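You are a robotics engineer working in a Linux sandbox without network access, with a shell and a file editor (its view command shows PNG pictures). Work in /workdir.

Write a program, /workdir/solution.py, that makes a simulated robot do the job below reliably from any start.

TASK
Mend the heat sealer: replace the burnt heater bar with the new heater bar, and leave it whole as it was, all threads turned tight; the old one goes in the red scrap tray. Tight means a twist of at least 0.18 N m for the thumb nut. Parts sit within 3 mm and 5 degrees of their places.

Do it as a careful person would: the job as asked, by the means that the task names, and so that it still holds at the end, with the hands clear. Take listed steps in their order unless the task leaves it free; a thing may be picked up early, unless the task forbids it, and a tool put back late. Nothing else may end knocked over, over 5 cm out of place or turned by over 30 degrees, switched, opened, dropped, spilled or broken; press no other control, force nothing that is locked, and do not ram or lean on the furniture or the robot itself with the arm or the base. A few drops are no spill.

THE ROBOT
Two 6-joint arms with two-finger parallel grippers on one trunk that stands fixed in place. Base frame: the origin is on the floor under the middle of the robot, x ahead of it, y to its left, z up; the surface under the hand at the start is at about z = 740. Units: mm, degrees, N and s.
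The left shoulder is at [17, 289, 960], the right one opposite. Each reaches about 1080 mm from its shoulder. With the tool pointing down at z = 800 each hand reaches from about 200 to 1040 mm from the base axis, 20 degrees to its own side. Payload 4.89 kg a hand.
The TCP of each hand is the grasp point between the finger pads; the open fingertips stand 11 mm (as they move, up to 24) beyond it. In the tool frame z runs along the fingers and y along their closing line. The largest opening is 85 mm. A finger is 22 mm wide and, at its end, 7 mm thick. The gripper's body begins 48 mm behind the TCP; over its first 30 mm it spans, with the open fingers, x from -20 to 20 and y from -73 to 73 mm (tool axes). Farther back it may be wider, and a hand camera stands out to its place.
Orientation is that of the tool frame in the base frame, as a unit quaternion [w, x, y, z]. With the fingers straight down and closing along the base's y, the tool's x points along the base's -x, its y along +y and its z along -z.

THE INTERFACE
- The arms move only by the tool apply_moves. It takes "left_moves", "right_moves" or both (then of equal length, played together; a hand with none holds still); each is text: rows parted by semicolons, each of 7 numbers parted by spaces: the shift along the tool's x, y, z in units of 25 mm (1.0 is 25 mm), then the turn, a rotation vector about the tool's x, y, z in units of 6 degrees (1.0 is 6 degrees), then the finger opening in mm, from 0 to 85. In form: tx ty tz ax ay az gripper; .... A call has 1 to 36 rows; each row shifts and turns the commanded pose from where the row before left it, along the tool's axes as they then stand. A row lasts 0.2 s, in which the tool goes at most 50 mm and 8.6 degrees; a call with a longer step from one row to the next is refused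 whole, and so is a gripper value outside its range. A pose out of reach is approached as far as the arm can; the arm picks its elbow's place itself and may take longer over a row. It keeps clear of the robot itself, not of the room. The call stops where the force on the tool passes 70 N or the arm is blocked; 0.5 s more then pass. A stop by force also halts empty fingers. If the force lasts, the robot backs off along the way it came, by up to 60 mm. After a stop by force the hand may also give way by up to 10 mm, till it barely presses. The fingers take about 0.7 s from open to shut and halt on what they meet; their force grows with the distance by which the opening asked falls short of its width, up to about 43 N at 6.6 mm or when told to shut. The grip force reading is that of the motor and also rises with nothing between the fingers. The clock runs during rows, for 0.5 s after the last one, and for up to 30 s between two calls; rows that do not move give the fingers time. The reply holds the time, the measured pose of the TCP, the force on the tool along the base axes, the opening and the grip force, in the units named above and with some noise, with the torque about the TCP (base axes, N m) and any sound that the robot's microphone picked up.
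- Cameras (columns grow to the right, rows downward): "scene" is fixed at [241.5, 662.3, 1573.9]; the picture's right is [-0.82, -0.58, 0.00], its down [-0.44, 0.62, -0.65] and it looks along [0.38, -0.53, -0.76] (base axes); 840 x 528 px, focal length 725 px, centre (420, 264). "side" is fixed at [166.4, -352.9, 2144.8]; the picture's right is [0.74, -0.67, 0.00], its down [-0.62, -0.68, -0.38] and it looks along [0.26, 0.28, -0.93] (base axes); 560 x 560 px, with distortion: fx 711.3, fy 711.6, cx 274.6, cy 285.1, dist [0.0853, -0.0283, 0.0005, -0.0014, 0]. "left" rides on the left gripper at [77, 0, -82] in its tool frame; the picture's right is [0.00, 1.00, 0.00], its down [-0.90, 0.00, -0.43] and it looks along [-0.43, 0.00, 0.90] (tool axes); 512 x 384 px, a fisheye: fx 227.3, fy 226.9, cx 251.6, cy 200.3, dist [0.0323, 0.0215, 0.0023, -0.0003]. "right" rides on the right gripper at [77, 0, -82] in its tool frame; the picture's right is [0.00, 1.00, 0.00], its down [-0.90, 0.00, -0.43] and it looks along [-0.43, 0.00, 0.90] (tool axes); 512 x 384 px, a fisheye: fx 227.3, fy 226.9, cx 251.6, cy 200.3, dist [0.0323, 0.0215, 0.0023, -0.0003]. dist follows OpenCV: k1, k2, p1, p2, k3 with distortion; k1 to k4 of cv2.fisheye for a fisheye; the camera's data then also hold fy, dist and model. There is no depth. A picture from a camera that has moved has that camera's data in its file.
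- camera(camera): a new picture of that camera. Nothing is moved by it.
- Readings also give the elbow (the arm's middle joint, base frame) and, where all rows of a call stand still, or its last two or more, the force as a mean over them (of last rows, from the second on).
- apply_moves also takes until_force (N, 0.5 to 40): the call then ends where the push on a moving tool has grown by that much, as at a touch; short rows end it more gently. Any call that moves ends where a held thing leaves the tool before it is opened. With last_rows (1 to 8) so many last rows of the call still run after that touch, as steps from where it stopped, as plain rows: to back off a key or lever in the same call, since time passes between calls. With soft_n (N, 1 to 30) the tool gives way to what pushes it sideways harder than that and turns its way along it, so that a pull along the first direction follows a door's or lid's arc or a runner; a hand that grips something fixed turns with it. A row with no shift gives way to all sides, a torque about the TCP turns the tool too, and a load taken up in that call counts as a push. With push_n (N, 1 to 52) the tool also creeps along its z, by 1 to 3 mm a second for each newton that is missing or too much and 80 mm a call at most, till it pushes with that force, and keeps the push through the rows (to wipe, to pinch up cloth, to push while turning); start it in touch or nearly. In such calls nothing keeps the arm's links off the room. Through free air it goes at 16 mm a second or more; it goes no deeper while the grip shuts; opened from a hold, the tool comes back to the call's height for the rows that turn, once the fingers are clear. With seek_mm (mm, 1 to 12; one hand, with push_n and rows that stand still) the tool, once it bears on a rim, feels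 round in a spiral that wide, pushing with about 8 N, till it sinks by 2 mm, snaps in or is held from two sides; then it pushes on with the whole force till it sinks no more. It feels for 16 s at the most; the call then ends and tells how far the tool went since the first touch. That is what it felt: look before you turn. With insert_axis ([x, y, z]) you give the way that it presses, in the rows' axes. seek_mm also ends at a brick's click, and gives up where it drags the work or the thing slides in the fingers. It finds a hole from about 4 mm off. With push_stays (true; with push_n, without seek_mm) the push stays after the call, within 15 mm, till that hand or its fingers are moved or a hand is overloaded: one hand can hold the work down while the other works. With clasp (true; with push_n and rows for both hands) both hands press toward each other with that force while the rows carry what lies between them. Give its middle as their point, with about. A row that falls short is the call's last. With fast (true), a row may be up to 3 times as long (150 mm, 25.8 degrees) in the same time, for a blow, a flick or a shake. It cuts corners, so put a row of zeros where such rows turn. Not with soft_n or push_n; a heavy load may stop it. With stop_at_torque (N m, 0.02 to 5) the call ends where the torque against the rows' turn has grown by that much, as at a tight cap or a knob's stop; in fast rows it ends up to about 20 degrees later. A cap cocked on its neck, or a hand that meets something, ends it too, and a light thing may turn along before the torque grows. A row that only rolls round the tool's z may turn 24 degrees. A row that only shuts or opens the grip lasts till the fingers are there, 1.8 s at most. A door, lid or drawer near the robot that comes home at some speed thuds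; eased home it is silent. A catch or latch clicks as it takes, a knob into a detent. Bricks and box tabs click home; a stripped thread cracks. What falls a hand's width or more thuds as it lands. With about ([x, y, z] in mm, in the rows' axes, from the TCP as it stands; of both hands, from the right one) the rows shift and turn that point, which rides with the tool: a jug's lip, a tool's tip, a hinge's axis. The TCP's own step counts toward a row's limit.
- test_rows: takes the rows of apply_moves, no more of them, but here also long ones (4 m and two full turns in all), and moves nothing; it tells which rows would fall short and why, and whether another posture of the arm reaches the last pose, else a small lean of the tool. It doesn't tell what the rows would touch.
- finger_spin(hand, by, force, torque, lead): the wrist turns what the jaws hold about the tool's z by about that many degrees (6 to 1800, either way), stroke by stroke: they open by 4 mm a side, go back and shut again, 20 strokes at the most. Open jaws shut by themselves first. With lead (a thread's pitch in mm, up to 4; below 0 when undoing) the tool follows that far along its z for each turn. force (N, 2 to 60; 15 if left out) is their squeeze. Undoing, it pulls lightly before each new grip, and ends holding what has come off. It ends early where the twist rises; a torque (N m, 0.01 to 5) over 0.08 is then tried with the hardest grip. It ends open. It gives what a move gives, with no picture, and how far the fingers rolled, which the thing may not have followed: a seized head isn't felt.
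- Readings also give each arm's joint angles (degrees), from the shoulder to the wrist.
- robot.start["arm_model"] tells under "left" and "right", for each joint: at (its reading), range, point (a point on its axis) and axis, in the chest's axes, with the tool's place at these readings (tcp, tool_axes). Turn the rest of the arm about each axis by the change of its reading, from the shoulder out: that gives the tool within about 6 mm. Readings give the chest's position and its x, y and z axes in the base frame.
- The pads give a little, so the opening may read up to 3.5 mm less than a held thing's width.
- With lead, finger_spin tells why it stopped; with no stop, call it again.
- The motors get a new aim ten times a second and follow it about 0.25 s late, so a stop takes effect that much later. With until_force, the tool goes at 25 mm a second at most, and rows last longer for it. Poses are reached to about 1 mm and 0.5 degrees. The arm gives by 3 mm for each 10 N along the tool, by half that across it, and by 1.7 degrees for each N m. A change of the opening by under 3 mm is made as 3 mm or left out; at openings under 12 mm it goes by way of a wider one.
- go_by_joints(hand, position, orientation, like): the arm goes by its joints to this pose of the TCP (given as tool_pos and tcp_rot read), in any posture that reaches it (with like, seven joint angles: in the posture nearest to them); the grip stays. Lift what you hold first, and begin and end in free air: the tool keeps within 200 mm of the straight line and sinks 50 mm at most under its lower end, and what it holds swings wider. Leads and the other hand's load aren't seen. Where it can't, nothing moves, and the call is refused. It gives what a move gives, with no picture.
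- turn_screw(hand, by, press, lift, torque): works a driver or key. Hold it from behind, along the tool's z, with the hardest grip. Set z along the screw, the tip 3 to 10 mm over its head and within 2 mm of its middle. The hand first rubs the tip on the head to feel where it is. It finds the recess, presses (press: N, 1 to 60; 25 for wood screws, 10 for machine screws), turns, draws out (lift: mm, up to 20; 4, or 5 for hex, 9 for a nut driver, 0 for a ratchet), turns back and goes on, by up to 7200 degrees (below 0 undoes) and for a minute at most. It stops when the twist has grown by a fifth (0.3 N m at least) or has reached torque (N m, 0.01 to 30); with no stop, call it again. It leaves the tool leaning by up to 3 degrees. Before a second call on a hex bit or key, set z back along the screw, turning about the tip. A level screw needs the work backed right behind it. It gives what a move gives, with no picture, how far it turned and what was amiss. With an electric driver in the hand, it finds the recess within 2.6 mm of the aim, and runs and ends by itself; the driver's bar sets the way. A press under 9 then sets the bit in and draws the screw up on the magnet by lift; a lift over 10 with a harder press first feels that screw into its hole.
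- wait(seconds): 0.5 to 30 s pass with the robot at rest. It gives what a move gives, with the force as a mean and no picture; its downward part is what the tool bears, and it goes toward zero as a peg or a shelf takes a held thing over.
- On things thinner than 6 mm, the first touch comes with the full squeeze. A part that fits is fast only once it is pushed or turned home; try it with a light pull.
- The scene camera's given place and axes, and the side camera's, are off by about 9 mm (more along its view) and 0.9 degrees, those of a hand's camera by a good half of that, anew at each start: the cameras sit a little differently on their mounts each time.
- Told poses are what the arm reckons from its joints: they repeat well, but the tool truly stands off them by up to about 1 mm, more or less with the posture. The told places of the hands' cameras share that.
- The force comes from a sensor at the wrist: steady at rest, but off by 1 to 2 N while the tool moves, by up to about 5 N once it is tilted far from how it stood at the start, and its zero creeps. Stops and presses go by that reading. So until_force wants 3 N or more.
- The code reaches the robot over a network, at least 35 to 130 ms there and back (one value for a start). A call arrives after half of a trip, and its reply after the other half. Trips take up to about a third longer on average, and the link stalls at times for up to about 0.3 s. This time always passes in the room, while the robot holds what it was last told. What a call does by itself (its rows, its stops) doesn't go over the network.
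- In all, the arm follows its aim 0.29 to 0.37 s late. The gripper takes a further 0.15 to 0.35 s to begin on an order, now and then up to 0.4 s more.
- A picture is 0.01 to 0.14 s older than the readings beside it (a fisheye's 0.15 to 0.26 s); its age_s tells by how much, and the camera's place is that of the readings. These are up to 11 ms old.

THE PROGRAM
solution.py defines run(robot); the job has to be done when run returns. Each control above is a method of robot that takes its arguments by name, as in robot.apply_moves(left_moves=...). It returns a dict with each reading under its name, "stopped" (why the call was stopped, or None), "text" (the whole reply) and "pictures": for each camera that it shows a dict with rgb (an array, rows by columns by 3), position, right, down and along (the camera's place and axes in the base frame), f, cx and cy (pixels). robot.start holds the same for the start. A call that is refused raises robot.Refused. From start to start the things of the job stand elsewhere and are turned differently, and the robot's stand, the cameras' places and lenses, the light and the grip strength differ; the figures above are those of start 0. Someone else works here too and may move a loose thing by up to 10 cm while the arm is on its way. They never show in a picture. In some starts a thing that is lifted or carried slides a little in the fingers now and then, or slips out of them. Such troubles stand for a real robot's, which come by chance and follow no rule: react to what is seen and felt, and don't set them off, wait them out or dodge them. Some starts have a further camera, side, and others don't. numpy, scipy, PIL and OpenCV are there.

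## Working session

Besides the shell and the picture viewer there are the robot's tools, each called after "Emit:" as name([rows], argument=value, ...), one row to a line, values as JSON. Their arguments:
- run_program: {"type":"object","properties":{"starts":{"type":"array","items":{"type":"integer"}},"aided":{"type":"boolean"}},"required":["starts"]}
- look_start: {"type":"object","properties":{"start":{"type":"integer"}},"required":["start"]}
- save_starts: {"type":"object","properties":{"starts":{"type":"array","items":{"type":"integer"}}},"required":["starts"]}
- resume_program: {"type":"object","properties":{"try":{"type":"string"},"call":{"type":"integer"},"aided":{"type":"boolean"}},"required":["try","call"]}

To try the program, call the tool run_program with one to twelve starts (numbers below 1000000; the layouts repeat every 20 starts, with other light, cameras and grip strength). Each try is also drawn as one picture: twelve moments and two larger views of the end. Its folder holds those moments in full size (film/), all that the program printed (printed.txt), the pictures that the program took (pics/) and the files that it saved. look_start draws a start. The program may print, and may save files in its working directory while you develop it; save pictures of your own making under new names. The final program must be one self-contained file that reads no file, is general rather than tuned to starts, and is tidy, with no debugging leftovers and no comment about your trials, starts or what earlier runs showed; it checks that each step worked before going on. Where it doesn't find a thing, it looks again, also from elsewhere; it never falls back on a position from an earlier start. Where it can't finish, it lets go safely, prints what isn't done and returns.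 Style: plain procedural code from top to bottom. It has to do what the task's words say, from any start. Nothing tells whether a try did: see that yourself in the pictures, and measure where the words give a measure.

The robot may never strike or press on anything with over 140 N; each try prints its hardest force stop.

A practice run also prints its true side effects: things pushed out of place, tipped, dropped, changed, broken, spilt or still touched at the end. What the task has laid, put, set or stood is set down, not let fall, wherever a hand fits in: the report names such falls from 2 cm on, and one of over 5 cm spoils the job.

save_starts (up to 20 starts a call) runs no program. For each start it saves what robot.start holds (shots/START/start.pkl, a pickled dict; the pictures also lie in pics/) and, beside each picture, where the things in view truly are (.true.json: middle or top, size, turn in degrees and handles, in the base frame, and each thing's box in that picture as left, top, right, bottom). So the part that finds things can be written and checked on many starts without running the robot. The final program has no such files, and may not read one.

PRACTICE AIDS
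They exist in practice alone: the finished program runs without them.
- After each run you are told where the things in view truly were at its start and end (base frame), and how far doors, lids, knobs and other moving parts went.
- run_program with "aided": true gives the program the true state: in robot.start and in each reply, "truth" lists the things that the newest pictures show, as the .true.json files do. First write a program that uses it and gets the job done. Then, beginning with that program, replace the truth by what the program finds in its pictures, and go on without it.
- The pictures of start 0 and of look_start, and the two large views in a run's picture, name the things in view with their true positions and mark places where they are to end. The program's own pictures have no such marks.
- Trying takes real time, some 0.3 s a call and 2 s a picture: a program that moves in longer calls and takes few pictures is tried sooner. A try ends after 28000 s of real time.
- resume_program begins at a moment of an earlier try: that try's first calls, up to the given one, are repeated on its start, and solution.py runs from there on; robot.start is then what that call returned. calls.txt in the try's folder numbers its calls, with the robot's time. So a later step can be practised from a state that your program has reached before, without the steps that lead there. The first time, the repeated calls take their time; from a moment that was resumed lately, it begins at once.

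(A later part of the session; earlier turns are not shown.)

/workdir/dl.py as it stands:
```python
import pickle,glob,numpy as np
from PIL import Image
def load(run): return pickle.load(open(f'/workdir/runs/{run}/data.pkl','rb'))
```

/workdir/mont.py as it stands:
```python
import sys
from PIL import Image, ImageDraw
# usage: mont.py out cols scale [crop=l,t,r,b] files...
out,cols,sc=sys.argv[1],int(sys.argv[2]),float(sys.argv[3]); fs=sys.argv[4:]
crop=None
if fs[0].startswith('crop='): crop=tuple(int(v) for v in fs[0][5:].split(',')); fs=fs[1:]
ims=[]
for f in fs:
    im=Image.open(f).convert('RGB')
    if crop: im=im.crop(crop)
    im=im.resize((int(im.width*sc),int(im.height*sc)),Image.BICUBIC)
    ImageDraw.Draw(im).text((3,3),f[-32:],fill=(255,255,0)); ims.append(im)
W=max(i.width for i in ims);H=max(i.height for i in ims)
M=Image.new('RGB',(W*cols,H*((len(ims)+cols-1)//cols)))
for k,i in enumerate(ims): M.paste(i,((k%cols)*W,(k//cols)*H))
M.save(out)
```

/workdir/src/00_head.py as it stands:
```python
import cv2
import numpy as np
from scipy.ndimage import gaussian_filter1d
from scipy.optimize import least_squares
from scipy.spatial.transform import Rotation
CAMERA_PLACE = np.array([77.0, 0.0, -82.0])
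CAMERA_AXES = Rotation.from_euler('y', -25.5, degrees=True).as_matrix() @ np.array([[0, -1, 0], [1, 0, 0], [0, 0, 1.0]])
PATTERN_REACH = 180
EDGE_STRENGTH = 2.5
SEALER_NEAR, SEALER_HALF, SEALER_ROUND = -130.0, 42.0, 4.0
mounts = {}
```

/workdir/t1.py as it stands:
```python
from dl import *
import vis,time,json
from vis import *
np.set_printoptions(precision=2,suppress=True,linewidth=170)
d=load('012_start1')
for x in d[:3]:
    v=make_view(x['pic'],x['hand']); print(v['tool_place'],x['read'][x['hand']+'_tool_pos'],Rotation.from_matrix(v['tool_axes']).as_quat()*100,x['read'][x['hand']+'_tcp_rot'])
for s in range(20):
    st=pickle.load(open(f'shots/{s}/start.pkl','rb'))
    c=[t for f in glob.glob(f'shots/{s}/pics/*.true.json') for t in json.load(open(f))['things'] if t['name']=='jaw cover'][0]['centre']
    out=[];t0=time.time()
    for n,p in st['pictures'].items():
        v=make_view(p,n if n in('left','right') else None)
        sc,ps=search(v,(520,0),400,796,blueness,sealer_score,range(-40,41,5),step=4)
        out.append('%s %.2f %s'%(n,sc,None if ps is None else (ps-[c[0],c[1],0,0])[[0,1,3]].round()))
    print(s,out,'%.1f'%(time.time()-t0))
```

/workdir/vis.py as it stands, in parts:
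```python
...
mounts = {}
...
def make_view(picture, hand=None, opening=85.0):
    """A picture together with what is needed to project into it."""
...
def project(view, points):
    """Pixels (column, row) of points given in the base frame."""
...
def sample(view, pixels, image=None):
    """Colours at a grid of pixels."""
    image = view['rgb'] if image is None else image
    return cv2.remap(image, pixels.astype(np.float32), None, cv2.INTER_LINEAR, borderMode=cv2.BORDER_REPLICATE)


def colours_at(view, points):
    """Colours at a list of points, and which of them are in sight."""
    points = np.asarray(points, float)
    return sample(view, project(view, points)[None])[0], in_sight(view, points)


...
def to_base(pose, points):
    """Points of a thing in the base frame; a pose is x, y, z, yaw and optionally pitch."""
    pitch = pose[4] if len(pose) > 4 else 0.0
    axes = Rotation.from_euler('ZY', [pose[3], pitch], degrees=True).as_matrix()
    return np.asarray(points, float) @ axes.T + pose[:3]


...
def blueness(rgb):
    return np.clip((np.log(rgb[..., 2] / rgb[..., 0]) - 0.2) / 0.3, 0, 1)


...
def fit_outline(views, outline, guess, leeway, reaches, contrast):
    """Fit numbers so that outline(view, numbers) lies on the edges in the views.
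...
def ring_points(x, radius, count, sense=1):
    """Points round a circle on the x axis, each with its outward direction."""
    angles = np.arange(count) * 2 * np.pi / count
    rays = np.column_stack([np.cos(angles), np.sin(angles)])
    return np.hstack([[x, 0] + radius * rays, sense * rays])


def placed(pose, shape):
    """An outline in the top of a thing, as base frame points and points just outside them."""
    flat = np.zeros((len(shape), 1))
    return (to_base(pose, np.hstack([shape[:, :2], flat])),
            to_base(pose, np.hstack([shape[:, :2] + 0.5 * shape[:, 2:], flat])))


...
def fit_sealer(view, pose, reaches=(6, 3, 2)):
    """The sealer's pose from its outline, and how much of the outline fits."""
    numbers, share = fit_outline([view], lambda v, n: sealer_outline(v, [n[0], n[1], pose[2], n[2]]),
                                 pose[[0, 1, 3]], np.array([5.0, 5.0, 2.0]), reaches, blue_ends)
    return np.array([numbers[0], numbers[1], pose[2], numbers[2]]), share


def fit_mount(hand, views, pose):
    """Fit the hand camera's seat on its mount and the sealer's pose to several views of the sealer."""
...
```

View /workdir/tmp/a.png

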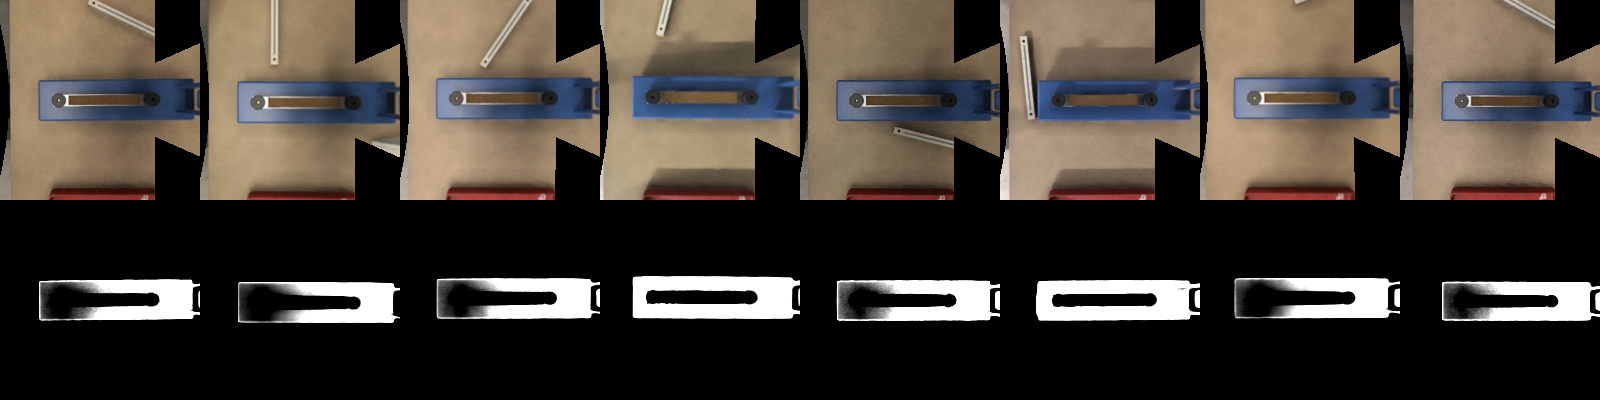

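```bash
cd /workdir && cat > t3.py <<'E'
from dl import *
import vis,time,json
from vis import *
np.set_printoptions(precision=2,suppress=True,linewidth=170)
for s in (1,3,6,11,12,15,18,19):
  d=load('012_start%d'%s)
  c=np.array([t for t in d[0]['truth'] if t['name']=='jaw cover'][0]['centre'])*[1,1,0]
  for x in d:
    if x['tag']!='high':continue
    v=make_view(x['pic'],x['hand'])
    o=[]
    for p in ([-112,0,796],[-85,25,796],[-50,25,796],[60,28,796],[-85,80,740],[0,100,740],[0,0,810],[10,260,744]):
        g=np.random.randn(50,3)*[2,2,0]+c+p
        col=colours_at(v,g)[0].mean(0)+4
        o.append('%s %.2f'%(col.round().astype(int),np.log(col[2]/col[0])))
    print(s,*o)
E
python3 t3.py
```

```text
1 [125 135 162] 0.25 [132 138 159] 0.19 [101 110 132] 0.27 [40 56 81] 0.71 [167 143 111] -0.40 [145 122  95] -0.42 [91 68 42] -0.77 [164  68  61] -0.99
1 [127 134 157] 0.22 [136 139 158] 0.15 [108 113 134] 0.22 [48 64 90] 0.63 [180 151 119] -0.41 [177 148 115] -0.43 [102  75  46] -0.79 [188  74  66] -1.05
3 [144 156 181] 0.23 [153 162 181] 0.17 [128 139 161] 0.23 [37 52 75] 0.70 [183 160 127] -0.36 [157 136 106] -0.39 [105  81  52] -0.71 [178  73  65] -1.01
3 [137 151 180] 0.27 [148 160 182] 0.21 [121 135 160] 0.28 [ 53  75 111] 0.74 [188 168 138] -0.31 [181 161 130] -0.33 [105  83  54] -0.67 [191  80  73] -0.97
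6 [142 153 183] 0.25 [145 153 176] 0.19 [105 117 143] 0.31 [44 62 94] 0.75 [194 167 138] -0.34 [160 138 112] -0.36 [96 73 47] -0.71 [189  81  75] -0.93
6 [186 212 258] 0.32 [199 221 258] 0.26 [163 188 232] 0.35 [ 70 103 160] 0.82 [255 236 203] -0.23 [248 228 193] -0.25 [146 118  79] -0.62 [254 114 108] -0.85
11 [ 63  89 130] 0.73 [ 61  91 138] 0.82 [ 57  88 135] 0.86 [ 62  92 139] 0.81 [185 165 133] -0.33 [179 160 126] -0.35 [120  95  64] -0.63 [179  77  73] -0.90
11 [ 53  78 116] 0.79 [ 53  79 117] 0.79 [ 47  73 110] 0.85 [ 47  69 102] 0.76 [162 142 112] -0.37 [151 132 101] -0.40 [96 74 47] -0.71 [167  65  58] -1.06
12 [111 122 146] 0.28 [112 119 137] 0.20 [ 82  92 113] 0.32 [31 46 69] 0.79 [146 128 103] -0.35 [118 103  81] -0.38 [77 59 37] -0.72 [144  59  54] -0.98
12 [136 144 168] 0.22 [144 148 169] 0.16 [114 122 146] 0.25 [ 54  74 105] 0.67 [194 164 130] -0.40 [188 158 123] -0.43 [112  86  59] -0.65 [196  82  73] -0.99
15 [ 63  93 148] 0.85 [ 51  76 119] 0.84 [ 45  70 111] 0.89 [ 50  74 117] 0.86 [171 151 128] -0.29 [169 148 122] -0.32 [104  80  55] -0.63 [180  71  69] -0.96
15 [ 51  75 119] 0.85 [ 45  66 104] 0.85 [39 60 97] 0.91 [37 53 83] 0.80 [151 134 113] -0.29 [135 118  99] -0.31 [82 64 43] -0.65 [156  62  61] -0.94
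18 [144 152 177] 0.21 [151 156 176] 0.15 [112 122 147] 0.27 [44 61 91] 0.73 [194 165 133] -0.38 [158 134 105] -0.41 [104  78  50] -0.74 [187  76  68] -1.01
18 [133 153 190] 0.36 [141 156 186] 0.28 [111 128 158] 0.35 [ 52  76 116] 0.81 [190 173 146] -0.26 [182 165 138] -0.28 [105  84  56] -0.64 [204  90  85] -0.88
19 [119 133 165] 0.33 [132 141 166] 0.24 [ 97 107 132] 0.31 [38 52 79] 0.74 [175 153 130] -0.30 [147 128 106] -0.33 [86 65 42] -0.70 [181  78  74] -0.90
19 [164 179 221] 0.30 [176 189 224] 0.24 [149 164 200] 0.30 [ 63  90 139] 0.78 [215 191 165] -0.26 [213 190 161] -0.28 [131 102  70] -0.63 [216  91  86] -0.92
```

```bash
cd /workdir && sed -i 's|rgb\[..., 0\]) - 0.2) / 0.3, 0, 1)|rgb[..., 0]) + 0.05) / 0.25, 0, 1)|' src/10_vision.py && cat src/00_head.py src/10_vision.py > vis.py; sed -i '/if s==1/,+1d' t2.py; python3 t2.py; python3 t1.py | tail -20
```

```text
1 left 0.99 [ 2. -4.  0.  0.] [ 5.05 -0.88  0.   -0.49] 0.99 [ 0.14 -0.81  0.    0.1 ] 1.00 [ 0.16  0.89 -2.82  0.66  0.12 -0.61] 0.2
1 right 0.98 [2. 0. 0. 0.] [ 4.75  0.87  0.   -0.24] 0.97 [-0.42  0.07  0.    0.01] 1.00 [-2.27 -0.58 -4.36  0.3   0.37 -0.27] 0.2
3 left 0.99 [0. 2. 0. 0.] [2.47 4.03 0.   0.2 ] 1.00 [-0.34  0.95  0.    0.11] 1.00 [-5.31 -3.43  2.19  0.19  0.36  0.29] 0.3
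3 right 1.00 [ 0. -2.  0.  0.] [ 2.46 -1.77  0.    0.01] 1.00 [0.28 0.1  0.   0.35] 0.98 [ 0.71  1.82  0.73  0.62  0.33 -0.17] 0.2
6 left 1.00 [-2. -8.  0.  0.] [ 0.09 -3.88  0.   -0.12] 1.00 [ 0.31 -0.77  0.    0.14] 1.00 [ 3.39  3.2   0.28  0.38 -0.   -0.28] 0.2
6 right 1.00 [-2. -4.  0.  0.] [-0.39 -0.56  0.    0.12] 0.62 [-1.34 -1.1   0.   -0.57] 1.00 [-0.53  3.57 -3.97  0.09 -0.47  0.6 ] 0.2
11 left 1.00 [-12.  -8.   0.   0.] [-7.68 -4.54  0.    0.24] 0.62 [ 0.51 -0.18  0.   -0.01] 1.00 [ 4.91  2.96 12.27  0.4  -0.02  0.26] 0.3
11 right 1.00 [ 2. -8.  0.  0.] [ 4.74 -4.15  0.    0.56] 1.00 [-0.17 -0.71  0.   -0.28] 0.95 [ 2.75 -2.55 -1.33  0.28 -0.08  0.95] 0.3
12 left 1.00 [-2. -4.  0.  0.] [ 0.64  0.38  0.   -0.16] 0.98 [-1.28 -0.48  0.   -0.03] 1.00 [ 0.21  1.77 -2.92  0.19 -0.22 -0.15] 0.3
12 right 0.99 [ 0. -8.  0.  0.] [ 3.22 -7.57  0.   -0.08] 0.62 [-1.05  0.21  0.    0.13] 1.00 [  5.04   1.59 -10.83  -0.24   0.16  -0.  ] 0.3
15 left 0.99 [-2. -2.  0.  0.] [ 3.04 -0.67  0.   -0.34] 0.62 [-0.3   0.83  0.    0.16] 0.99 [ 4.5  -2.22 -7.1  -0.47 -0.47 -0.8 ] 0.3
15 right 0.98 [-10.   0.   0.   0.] [-4.63 -1.06  0.    0.03] 1.00 [-0.49 -0.4   0.   -0.03] 1.00 [ 2.37  3.21  1.48 -0.14 -0.37 -0.1 ] 0.2
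18 left 0.99 [-8. -6.  0.  0.] [-4.35 -4.59  0.   -0.09] 1.00 [-1.57  0.15  0.   -0.21] 1.00 [ 3.47  2.5   1.16 -0.09  0.12  0.22] 0.2
18 right 1.00 [ 4. -4.  0.  0.] [ 5.35 -0.32  0.   -0.16] 0.62 [-0.46  0.23  0.   -0.32] 1.00 [ 2.15 -0.43 -7.26  0.01 -0.22  0.12] 0.2
19 left 1.00 [8. 0. 0. 0.] [11.26 -0.16  0.    0.07] 0.62 [-0.74  0.8   0.    0.  ] 1.00 [ -0.17  -3.41 -15.95  -0.15  -0.12   0.06] 0.2
19 right 1.00 [2. 0. 0. 0.] [ 3.93  1.53  0.   -0.35] 0.84 [-0.26  0.89  0.    0.47] 0.99 [-1.57 -2.01 -4.96 -0.17  0.41 -0.76] 0.2
0 ['scene 0.83 [ 6. 60.  0.]', 'right 0.88 [  6. -40.   0.]', 'left 0.86 [-2.  0.  0.]', 'side 1.00 [-2.  4.  0.]'] 0.2
1 ['scene 0.68 [-18.  66.   0.]', 'right 0.79 [ 10. -38.   0.]', 'left 0.59 [ 37.  42. -10.]', 'side 1.00 [-6. -2.  0.]'] 0.2
2 ['scene 0.60 [14. 62.  0.]', 'right 0.72 [ 2. -6.  0.]', 'left 0.85 [ 6. -2.  0.]', 'side 0.99 [10.  2.  0.]'] 0.2
3 ['scene 0.84 [-10.  48.   0.]', 'right 0.55 [10.  0.  0.]', 'left 0.80 [ 6. -4.  0.]', 'side 1.00 [-2.  0.  0.]'] 0.2
4 ['scene 0.74 [-10.  46.   0.]', 'right 0.62 [2. 7. 5.]', 'left 0.56 [112.  23. -20.]', 'side 1.00 [ 2. -6.  0.]'] 0.2
5 ['scene 0.80 [-14.  16.   0.]', 'right 0.62 [  2. -40.   0.]', 'left 0.56 [ 43.  44. -15.]', 'side 0.95 [-10.  -8.   0.]'] 0.2
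6 ['scene 0.63 [-6. 42.  0.]', 'right 0.79 [-6. -2.  0.]', 'left 0.88 [-2. -6.  0.]', 'side 1.00 [-10.  -2.   0.]'] 0.2
7 ['scene 0.74 [-24.  78.   0.]', 'right 0.85 [-4.  6.  0.]', 'left 0.81 [-8. -6.  0.]', 'side 1.00 [ 0. 10.  0.]'] 0.2
8 ['scene 0.70 [-12.  28.   5.]', 'right 0.86 [-2. -4.  0.]', 'left 0.69 [-14.   4.  -5.]', 'side 1.00 [-2.  8.  0.]'] 0.2
9 ['scene 0.69 [10. 30.  0.]', 'right 0.80 [-2. -2.  0.]', 'left 0.58 [122.  19. -25.]', 'side 0.99 [2. 2. 0.]'] 0.2
10 ['scene 0.79 [ 6. -2.  0.]', 'right 0.54 [238. 153.  40.]', 'left 0.48 [103.   6. -25.]', 'side 1.00 [ 6. -6.  0.]'] 0.2
11 ['scene 0.78 [-26.  36.   0.]', 'right 0.73 [-1. -7.  5.]', 'left 0.54 [ 51.  26. -10.]', 'side 1.00 [-6.  0.  0.]'] 0.2
12 ['scene 0.74 [-16.  42.   0.]', 'right 0.74 [  4. -10.   0.]', 'left 0.76 [ 8. 46.  0.]', 'side 0.99 [-8. 10.  0.]'] 0.2
13 ['scene 0.62 [-24.  84.   0.]', 'right 0.90 [  4. -36.   0.]', 'left 0.80 [-4.  4.  0.]', 'side 1.00 [-4.  8.  0.]'] 0.2
14 ['scene 0.81 [-18.  -4.   0.]', 'right 0.58 [78. -3. -5.]', 'left 0.26 [177.   6. -20.]', 'side 1.00 [-2. -8.  0.]'] 0.2
15 ['scene 0.76 [20. 16.  0.]', 'right 0.62 [-8.  0.  0.]', 'left 0.70 [ 0.  6. -5.]', 'side 1.00 [-4.  0.  0.]'] 0.2
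16 ['scene 0.70 [26. 44.  0.]', 'right 0.84 [-14.   0.   0.]', 'left 0.75 [-10. -16.   0.]', 'side 1.00 [-2. -8.  0.]'] 0.2
17 ['scene 0.67 [10. 58.  0.]', 'right 0.62 [-6.  2.  5.]', 'left 0.89 [-6. -6.  0.]', 'side 1.00 [ 10. -14.   0.]'] 0.2
18 ['scene 0.62 [-22.  56.   0.]', 'right 0.74 [ 10. -40.   0.]', 'left 0.71 [-6. -8.  0.]', 'side 1.00 [-6. -8.  0.]'] 0.2
19 ['scene 0.69 [  2. -12.   0.]', 'right 0.53 [133. -13.  30.]', 'left 0.75 [ 6. 12.  0.]', 'side 1.00 [-6. 16.  0.]'] 0.2
```

```bash
cd /workdir && cat > t4.py <<'E'
from dl import *
import vis,time,json,sys
from vis import *
np.set_printoptions(precision=2,suppress=True,linewidth=170)
def dot(v,p):
    t=np.arange(-5,5.01,.1)
    g=np.stack(np.broadcast_arrays(t[None]+p[0],t[:,None]+p[1],p[2]),-1)
    im=sample(v,project(v,g)); f=im[...,0]+im[...,1]-im[...,2]; f=np.clip(f-(f.min()+f.max())/2,0,None)
    return (g*f[...,None]).sum((0,1))/f.sum()
def nutring(v,p):
    n,sh=fit_outline([v],lambda v,n:placed([n[0],n[1],n[2],0],ring_points(0,12.6,48)),p,np.array([3,3,3.]),(5,3,2),lambda c:c.sum(-1)/3)
    return n,sh
for rnd in (0.01,2,4,6):
  vis.SEALER_ROUND=rnd;E=[];E2=[];Z=[]
  for s in (1,3,6,11,12,15,18,19):
    d=load('012_start%d'%s)
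    c=[t for t in d[0]['truth'] if t['name']=='jaw cover'][0]['centre']
    for h in('left','right'):
        vis.mounts.clear()
        vs={x['tag']:make_view(x['pic'],h) for x in d if x['hand']==h}
        ps3,sh3=fit_mount(h,[vs['cal%d'%k] for k in range(4)],np.array([c[0],c[1],796,0]))
        e=[];Z.append(np.r_[ps3[0]-c[0],vis.mounts[h][2]])
        for k in range(4):
            v=vs['cal%d'%k]
            ps,sh=fit_sealer(v,ps3,(3,2))
            p=to_base(ps,[-85,0,24])
            e+=list((dot(v,p)-p)[:2])
        n,sh=nutring(vs['cal3'],to_base(ps,[-85,0,31]))
        E.append(e+list(n-to_base(ps,[-85,0,31]))+[sh])
        if rnd==4: print(s,h,np.array(E[-1]))
  print(rnd,np.mean(E,0),np.std(E,0),np.mean(Z,0))
E
python3 t4.py
```

```text
0.01 [-0.22 -0.03 -0.57  0.   -0.62 -0.1  -0.02 -0.01  0.75 -0.07  7.41  0.92] [0.21 0.19 0.89 0.17 0.93 0.17 0.16 0.18 0.38 0.18 1.04 0.09] [-0.52 -5.84]
2 [-0.17 -0.04 -0.28 -0.03 -0.34 -0.08 -0.01 -0.02  0.65 -0.08  5.62  0.92] [0.14 0.17 0.7  0.16 0.76 0.14 0.15 0.16 0.38 0.18 1.02 0.09] [-0.5  -4.29]
1 left [-0.03 -0.05 -0.3   0.03 -0.49 -0.18  0.13  0.02  0.53 -0.04  4.16  1.  ]
1 right [-0.15 -0.03 -0.46 -0.03 -0.44 -0.18  0.12 -0.13  0.31 -0.33  4.68  0.96]
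3 left [-0.07 -0.03 -0.38 -0.01 -0.43 -0.11  0.17 -0.07  0.49 -0.3   4.1   0.98]
3 right [-0.02 -0.13 -0.17 -0.11 -0.51 -0.05  0.1  -0.2   0.66 -0.17  4.52  0.98]
6 left [-0.04 -0.17 -0.18 -0.11 -0.62 -0.    0.11  0.    0.72  0.21  4.22  0.98]
6 right [ 0.04  0.33 -0.48  0.01 -0.05 -0.18  0.25  0.21  0.7   0.1   4.73  1.  ]
11 left [ 0.14  0.32  0.93  0.4   0.98  0.07  0.05  0.34  1.42 -0.07  2.49  0.79]
11 right [-0.1   0.1   0.86  0.1   0.91  0.26 -0.23  0.04  0.84 -0.45  1.57  0.81]
12 left [-0.15 -0.05 -0.32 -0.21 -0.23 -0.01 -0.    0.1   0.33  0.02  3.91  0.98]
12 right [-0.18  0.07  0.02 -0.13 -0.35 -0.06  0.11 -0.12  0.36  0.12  4.8   0.96]
15 left [-0.3  -0.19  0.66 -0.27  0.98  0.06 -0.29 -0.23  0.83 -0.24  2.62  0.73]
15 right [-0.11 -0.12  0.76  0.01  0.79 -0.22 -0.22 -0.03  1.1  -0.28  2.13  0.79]
18 left [-0.11 -0.19 -0.31 -0.04 -0.43  0.01  0.17 -0.02  0.79  0.18  4.53  0.98]
18 right [-0.2  -0.06 -0.46 -0.11 -0.2  -0.07 -0.04 -0.02  0.2   0.    4.64  0.92]
19 left [-0.08 -0.26 -0.18 -0.03 -0.3  -0.17  0.14 -0.09 -0.03 -0.05  4.58  0.96]
19 right [ 0.01 -0.13 -0.11 -0.08 -0.33 -0.24 -0.12 -0.2   0.25 -0.14  4.18  1.  ]
4 [-0.09 -0.04 -0.01 -0.04 -0.05 -0.06  0.03 -0.02  0.6  -0.09  3.87  0.93] [0.1  0.16 0.49 0.14 0.57 0.13 0.16 0.15 0.35 0.19 1.01 0.09] [-0.45 -2.71]
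6 [ 0.01 -0.04  0.26 -0.04  0.23 -0.06  0.09 -0.02  0.56 -0.09  2.12  0.92] [0.13 0.16 0.26 0.14 0.35 0.12 0.2  0.14 0.32 0.19 1.01 0.09] [-0.38 -1.12]
```

```bash
cd /workdir && sed -i 's/-130.0, 42.0, 4.0/-130.0, 42.0, 6.0/' src/00_head.py && python3 - <<'E'
from dl import *
ims=[]
for s in (1,3,6,11,15,19):
    d=load('012_start%d'%s)
    for x in d:
        if x['tag']=='hover': ims.append(Image.fromarray(x['pic']['rgb']).crop((186,0,326,384)).resize((280,768),Image.BICUBIC))
M=Image.new('RGB',(280*len(ims),768))
for i,m in enumerate(ims): M.paste(m,(280*i,0))
M.save('tmp/a.png')
E
python3 mont.py tmp/b.png 6 2 crop=186,0,326,384 runs/005_start0/pics/{278,280,282,316,323,359}_*.png; ls runs/005_start0/pics runs/004_start0/pics | grep png | tr '\n' ' '
```

```text
000_left.png 000_right.png 000_scene.png 000_side.png 121_right.png 124_right.png 126_right.png 133_right.png 239_right.png 241_right.png 243_right.png 249_right.png 252_right.png 254_right.png 276_right.png 278_right.png 280_right.png 282_right.png 289_right.png 300_right.png 302_right.png 309_right.png 316_right.png 318_right.png 320_right.png 323_right.png 325_right.png 332_right.png 342_right.png 344_right.png 352_right.png 359_right.png 367_right.png 375_right.png 377_right.png 379_right.png 381_right.png 388_right.png 395_right.png 
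```

View /workdir/tmp/a.png

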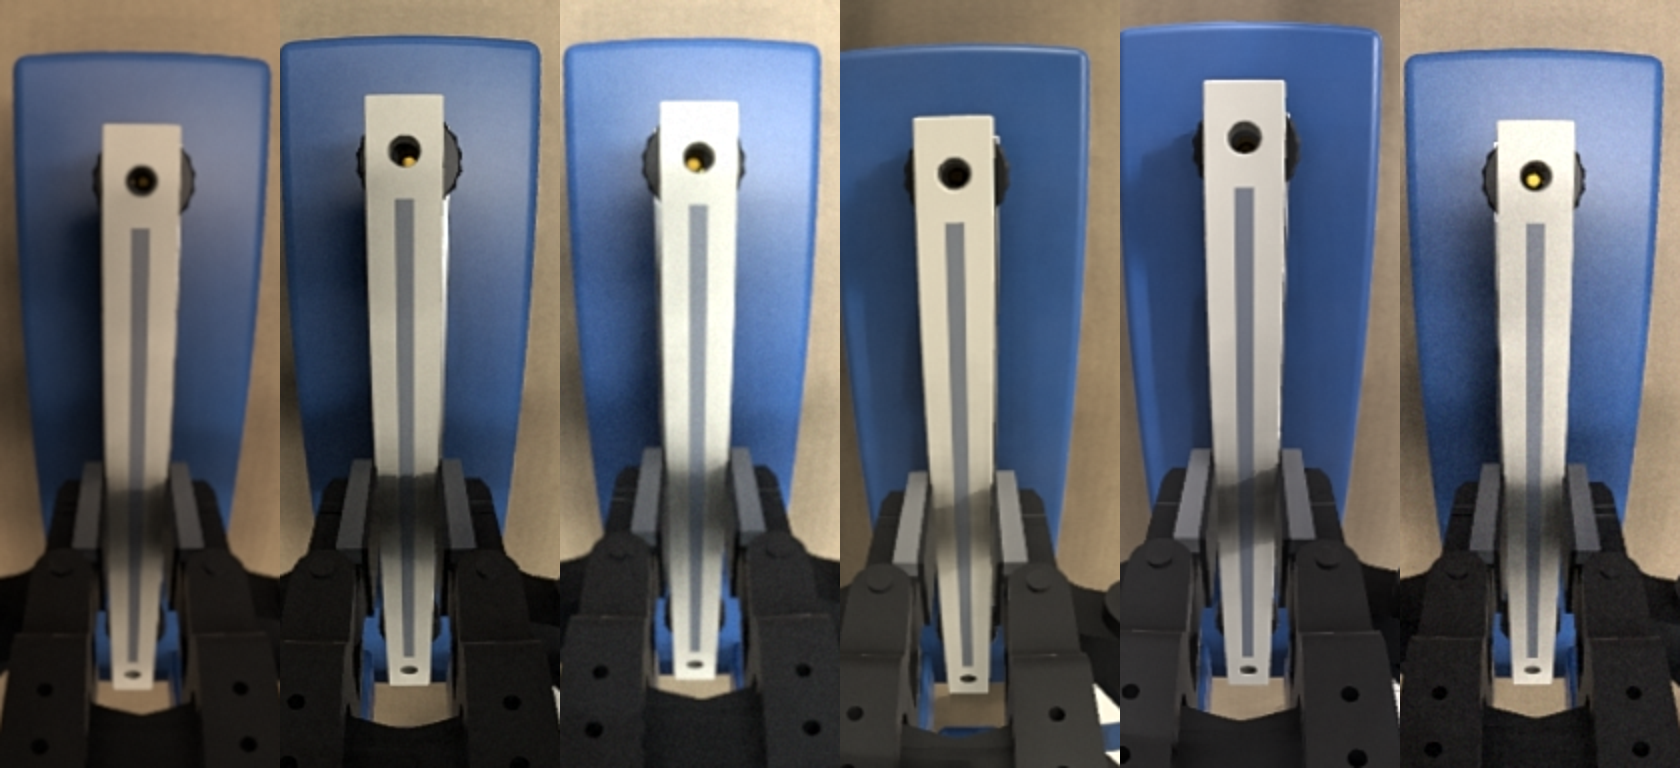

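View /workdir/tmp/b.png

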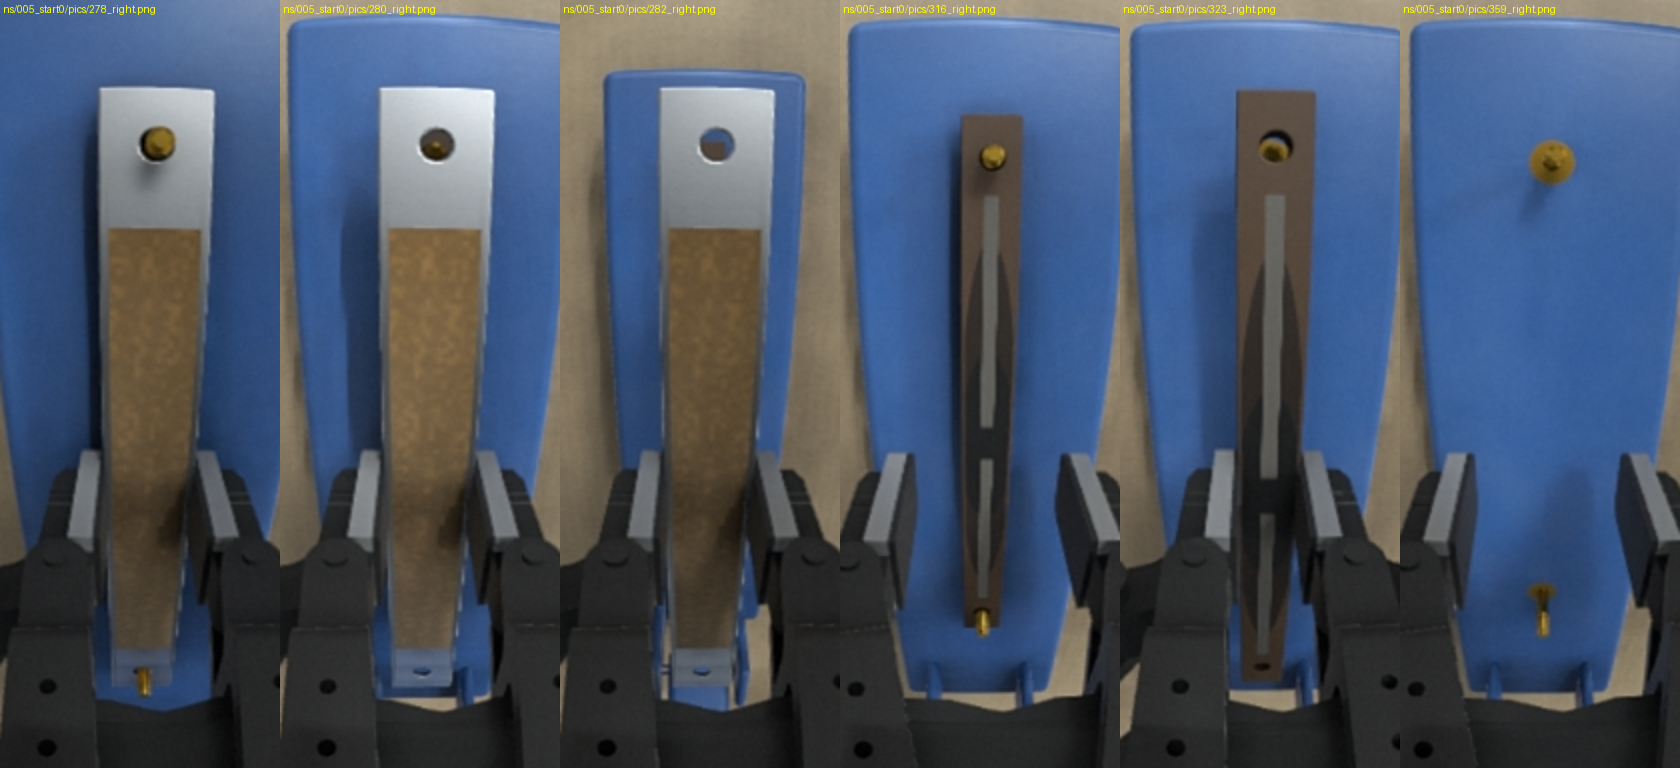

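```bash
cd /workdir && python3 mont.py tmp/a.png 3 4 crop=186,170,326,330 runs/005_start0/pics/{121,124,126,133,239,243}_*.png; python3 mont.py tmp/b.png 3 1.3 runs/005_start0/pics/{249,300,302,367,375,377}_*.png
```

```text
Traceback (most recent call last):
  File "/workdir/mont.py", line 9, in <module>
    im=Image.open(f).convert('RGB')
       ~~~~~~~~~~^^^
FileNotFoundError: [Errno 2] No such file or directory: 'runs/005_start0/pics/121_*.png'
Traceback (most recent call last):
  File "/workdir/mont.py", line 9, in <module>
    im=Image.open(f).convert('RGB')
       ~~~~~~~~~~^^^
FileNotFoundError: [Errno 2] No such file or directory: 'runs/005_start0/pics/249_*.png'
```

View /workdir/tmp/a.png

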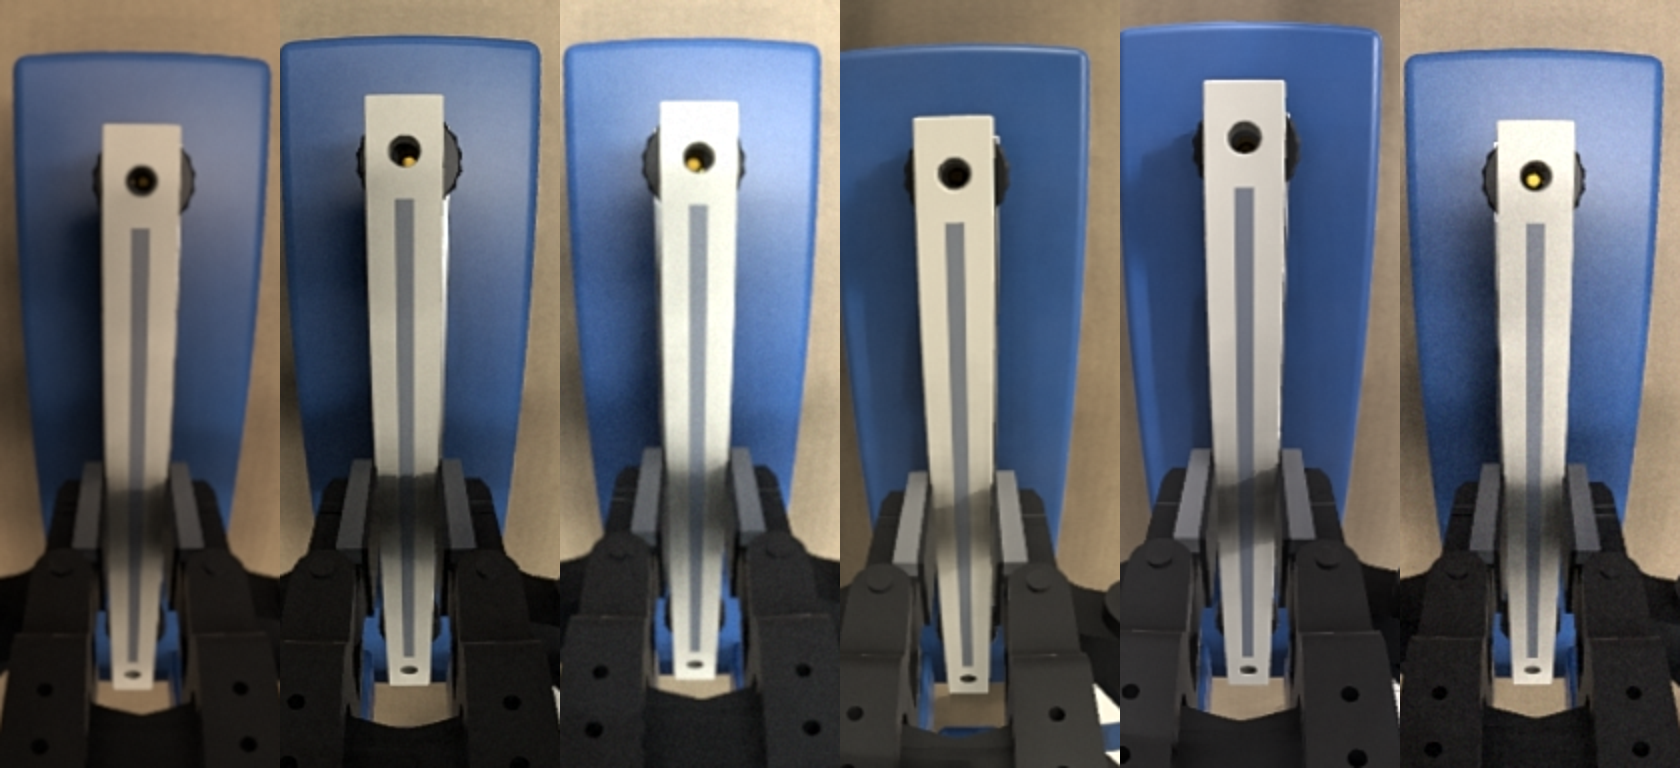

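View /workdir/tmp/b.png

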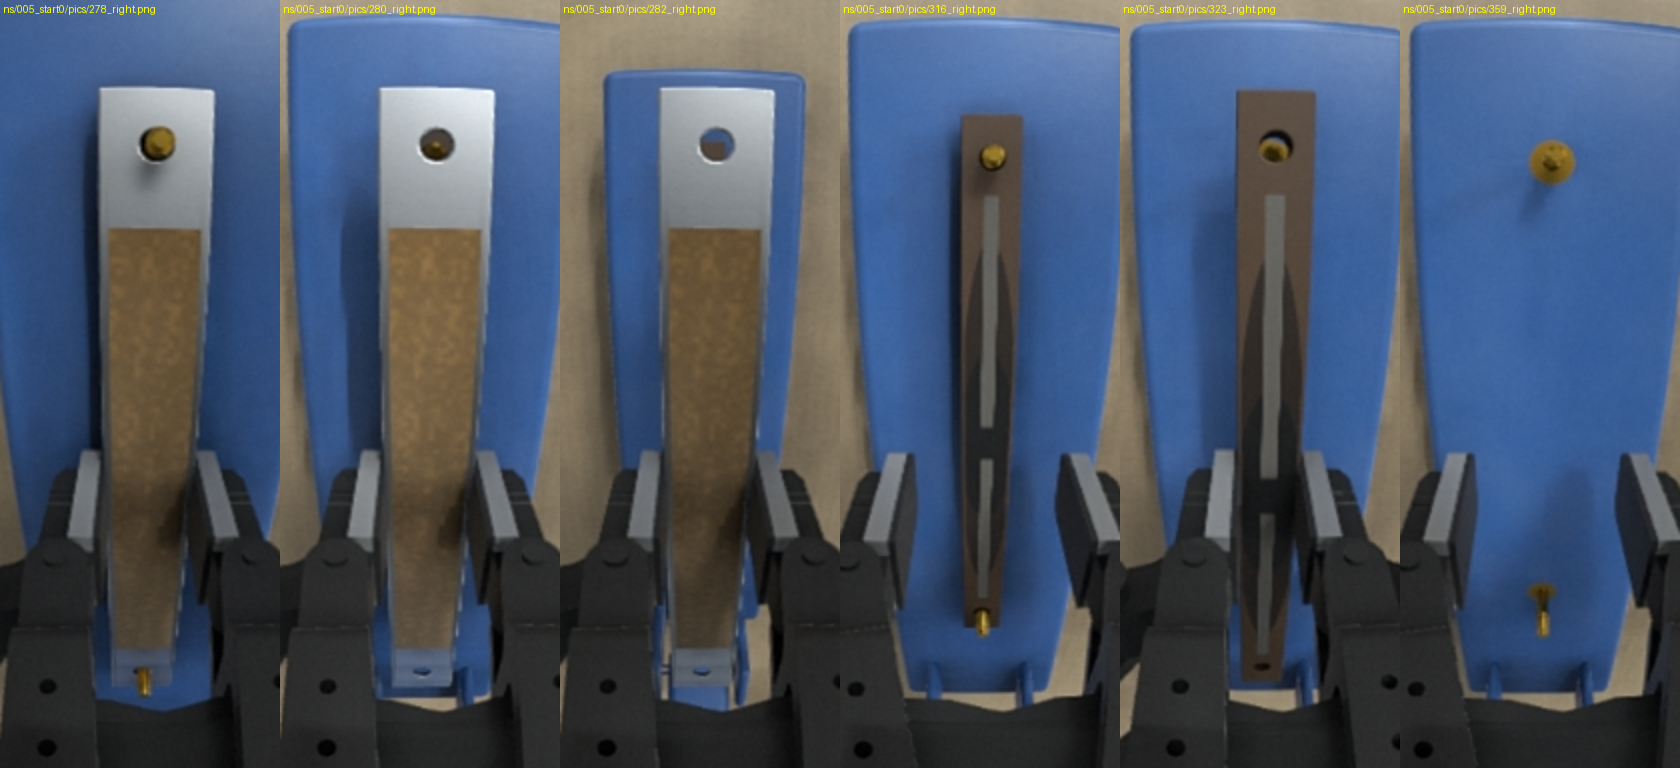

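```bash
cd /workdir && python3 mont.py tmp/a.png 3 3.5 crop=186,170,326,330 runs/004_start0/pics/{121,124,126,133,239,243}_*.png && python3 mont.py tmp/b.png 3 1.0 runs/004_start0/pics/249_*.png runs/005_start0/pics/{300,302,367,375,377}_*.png
```

```text
(no output)
```

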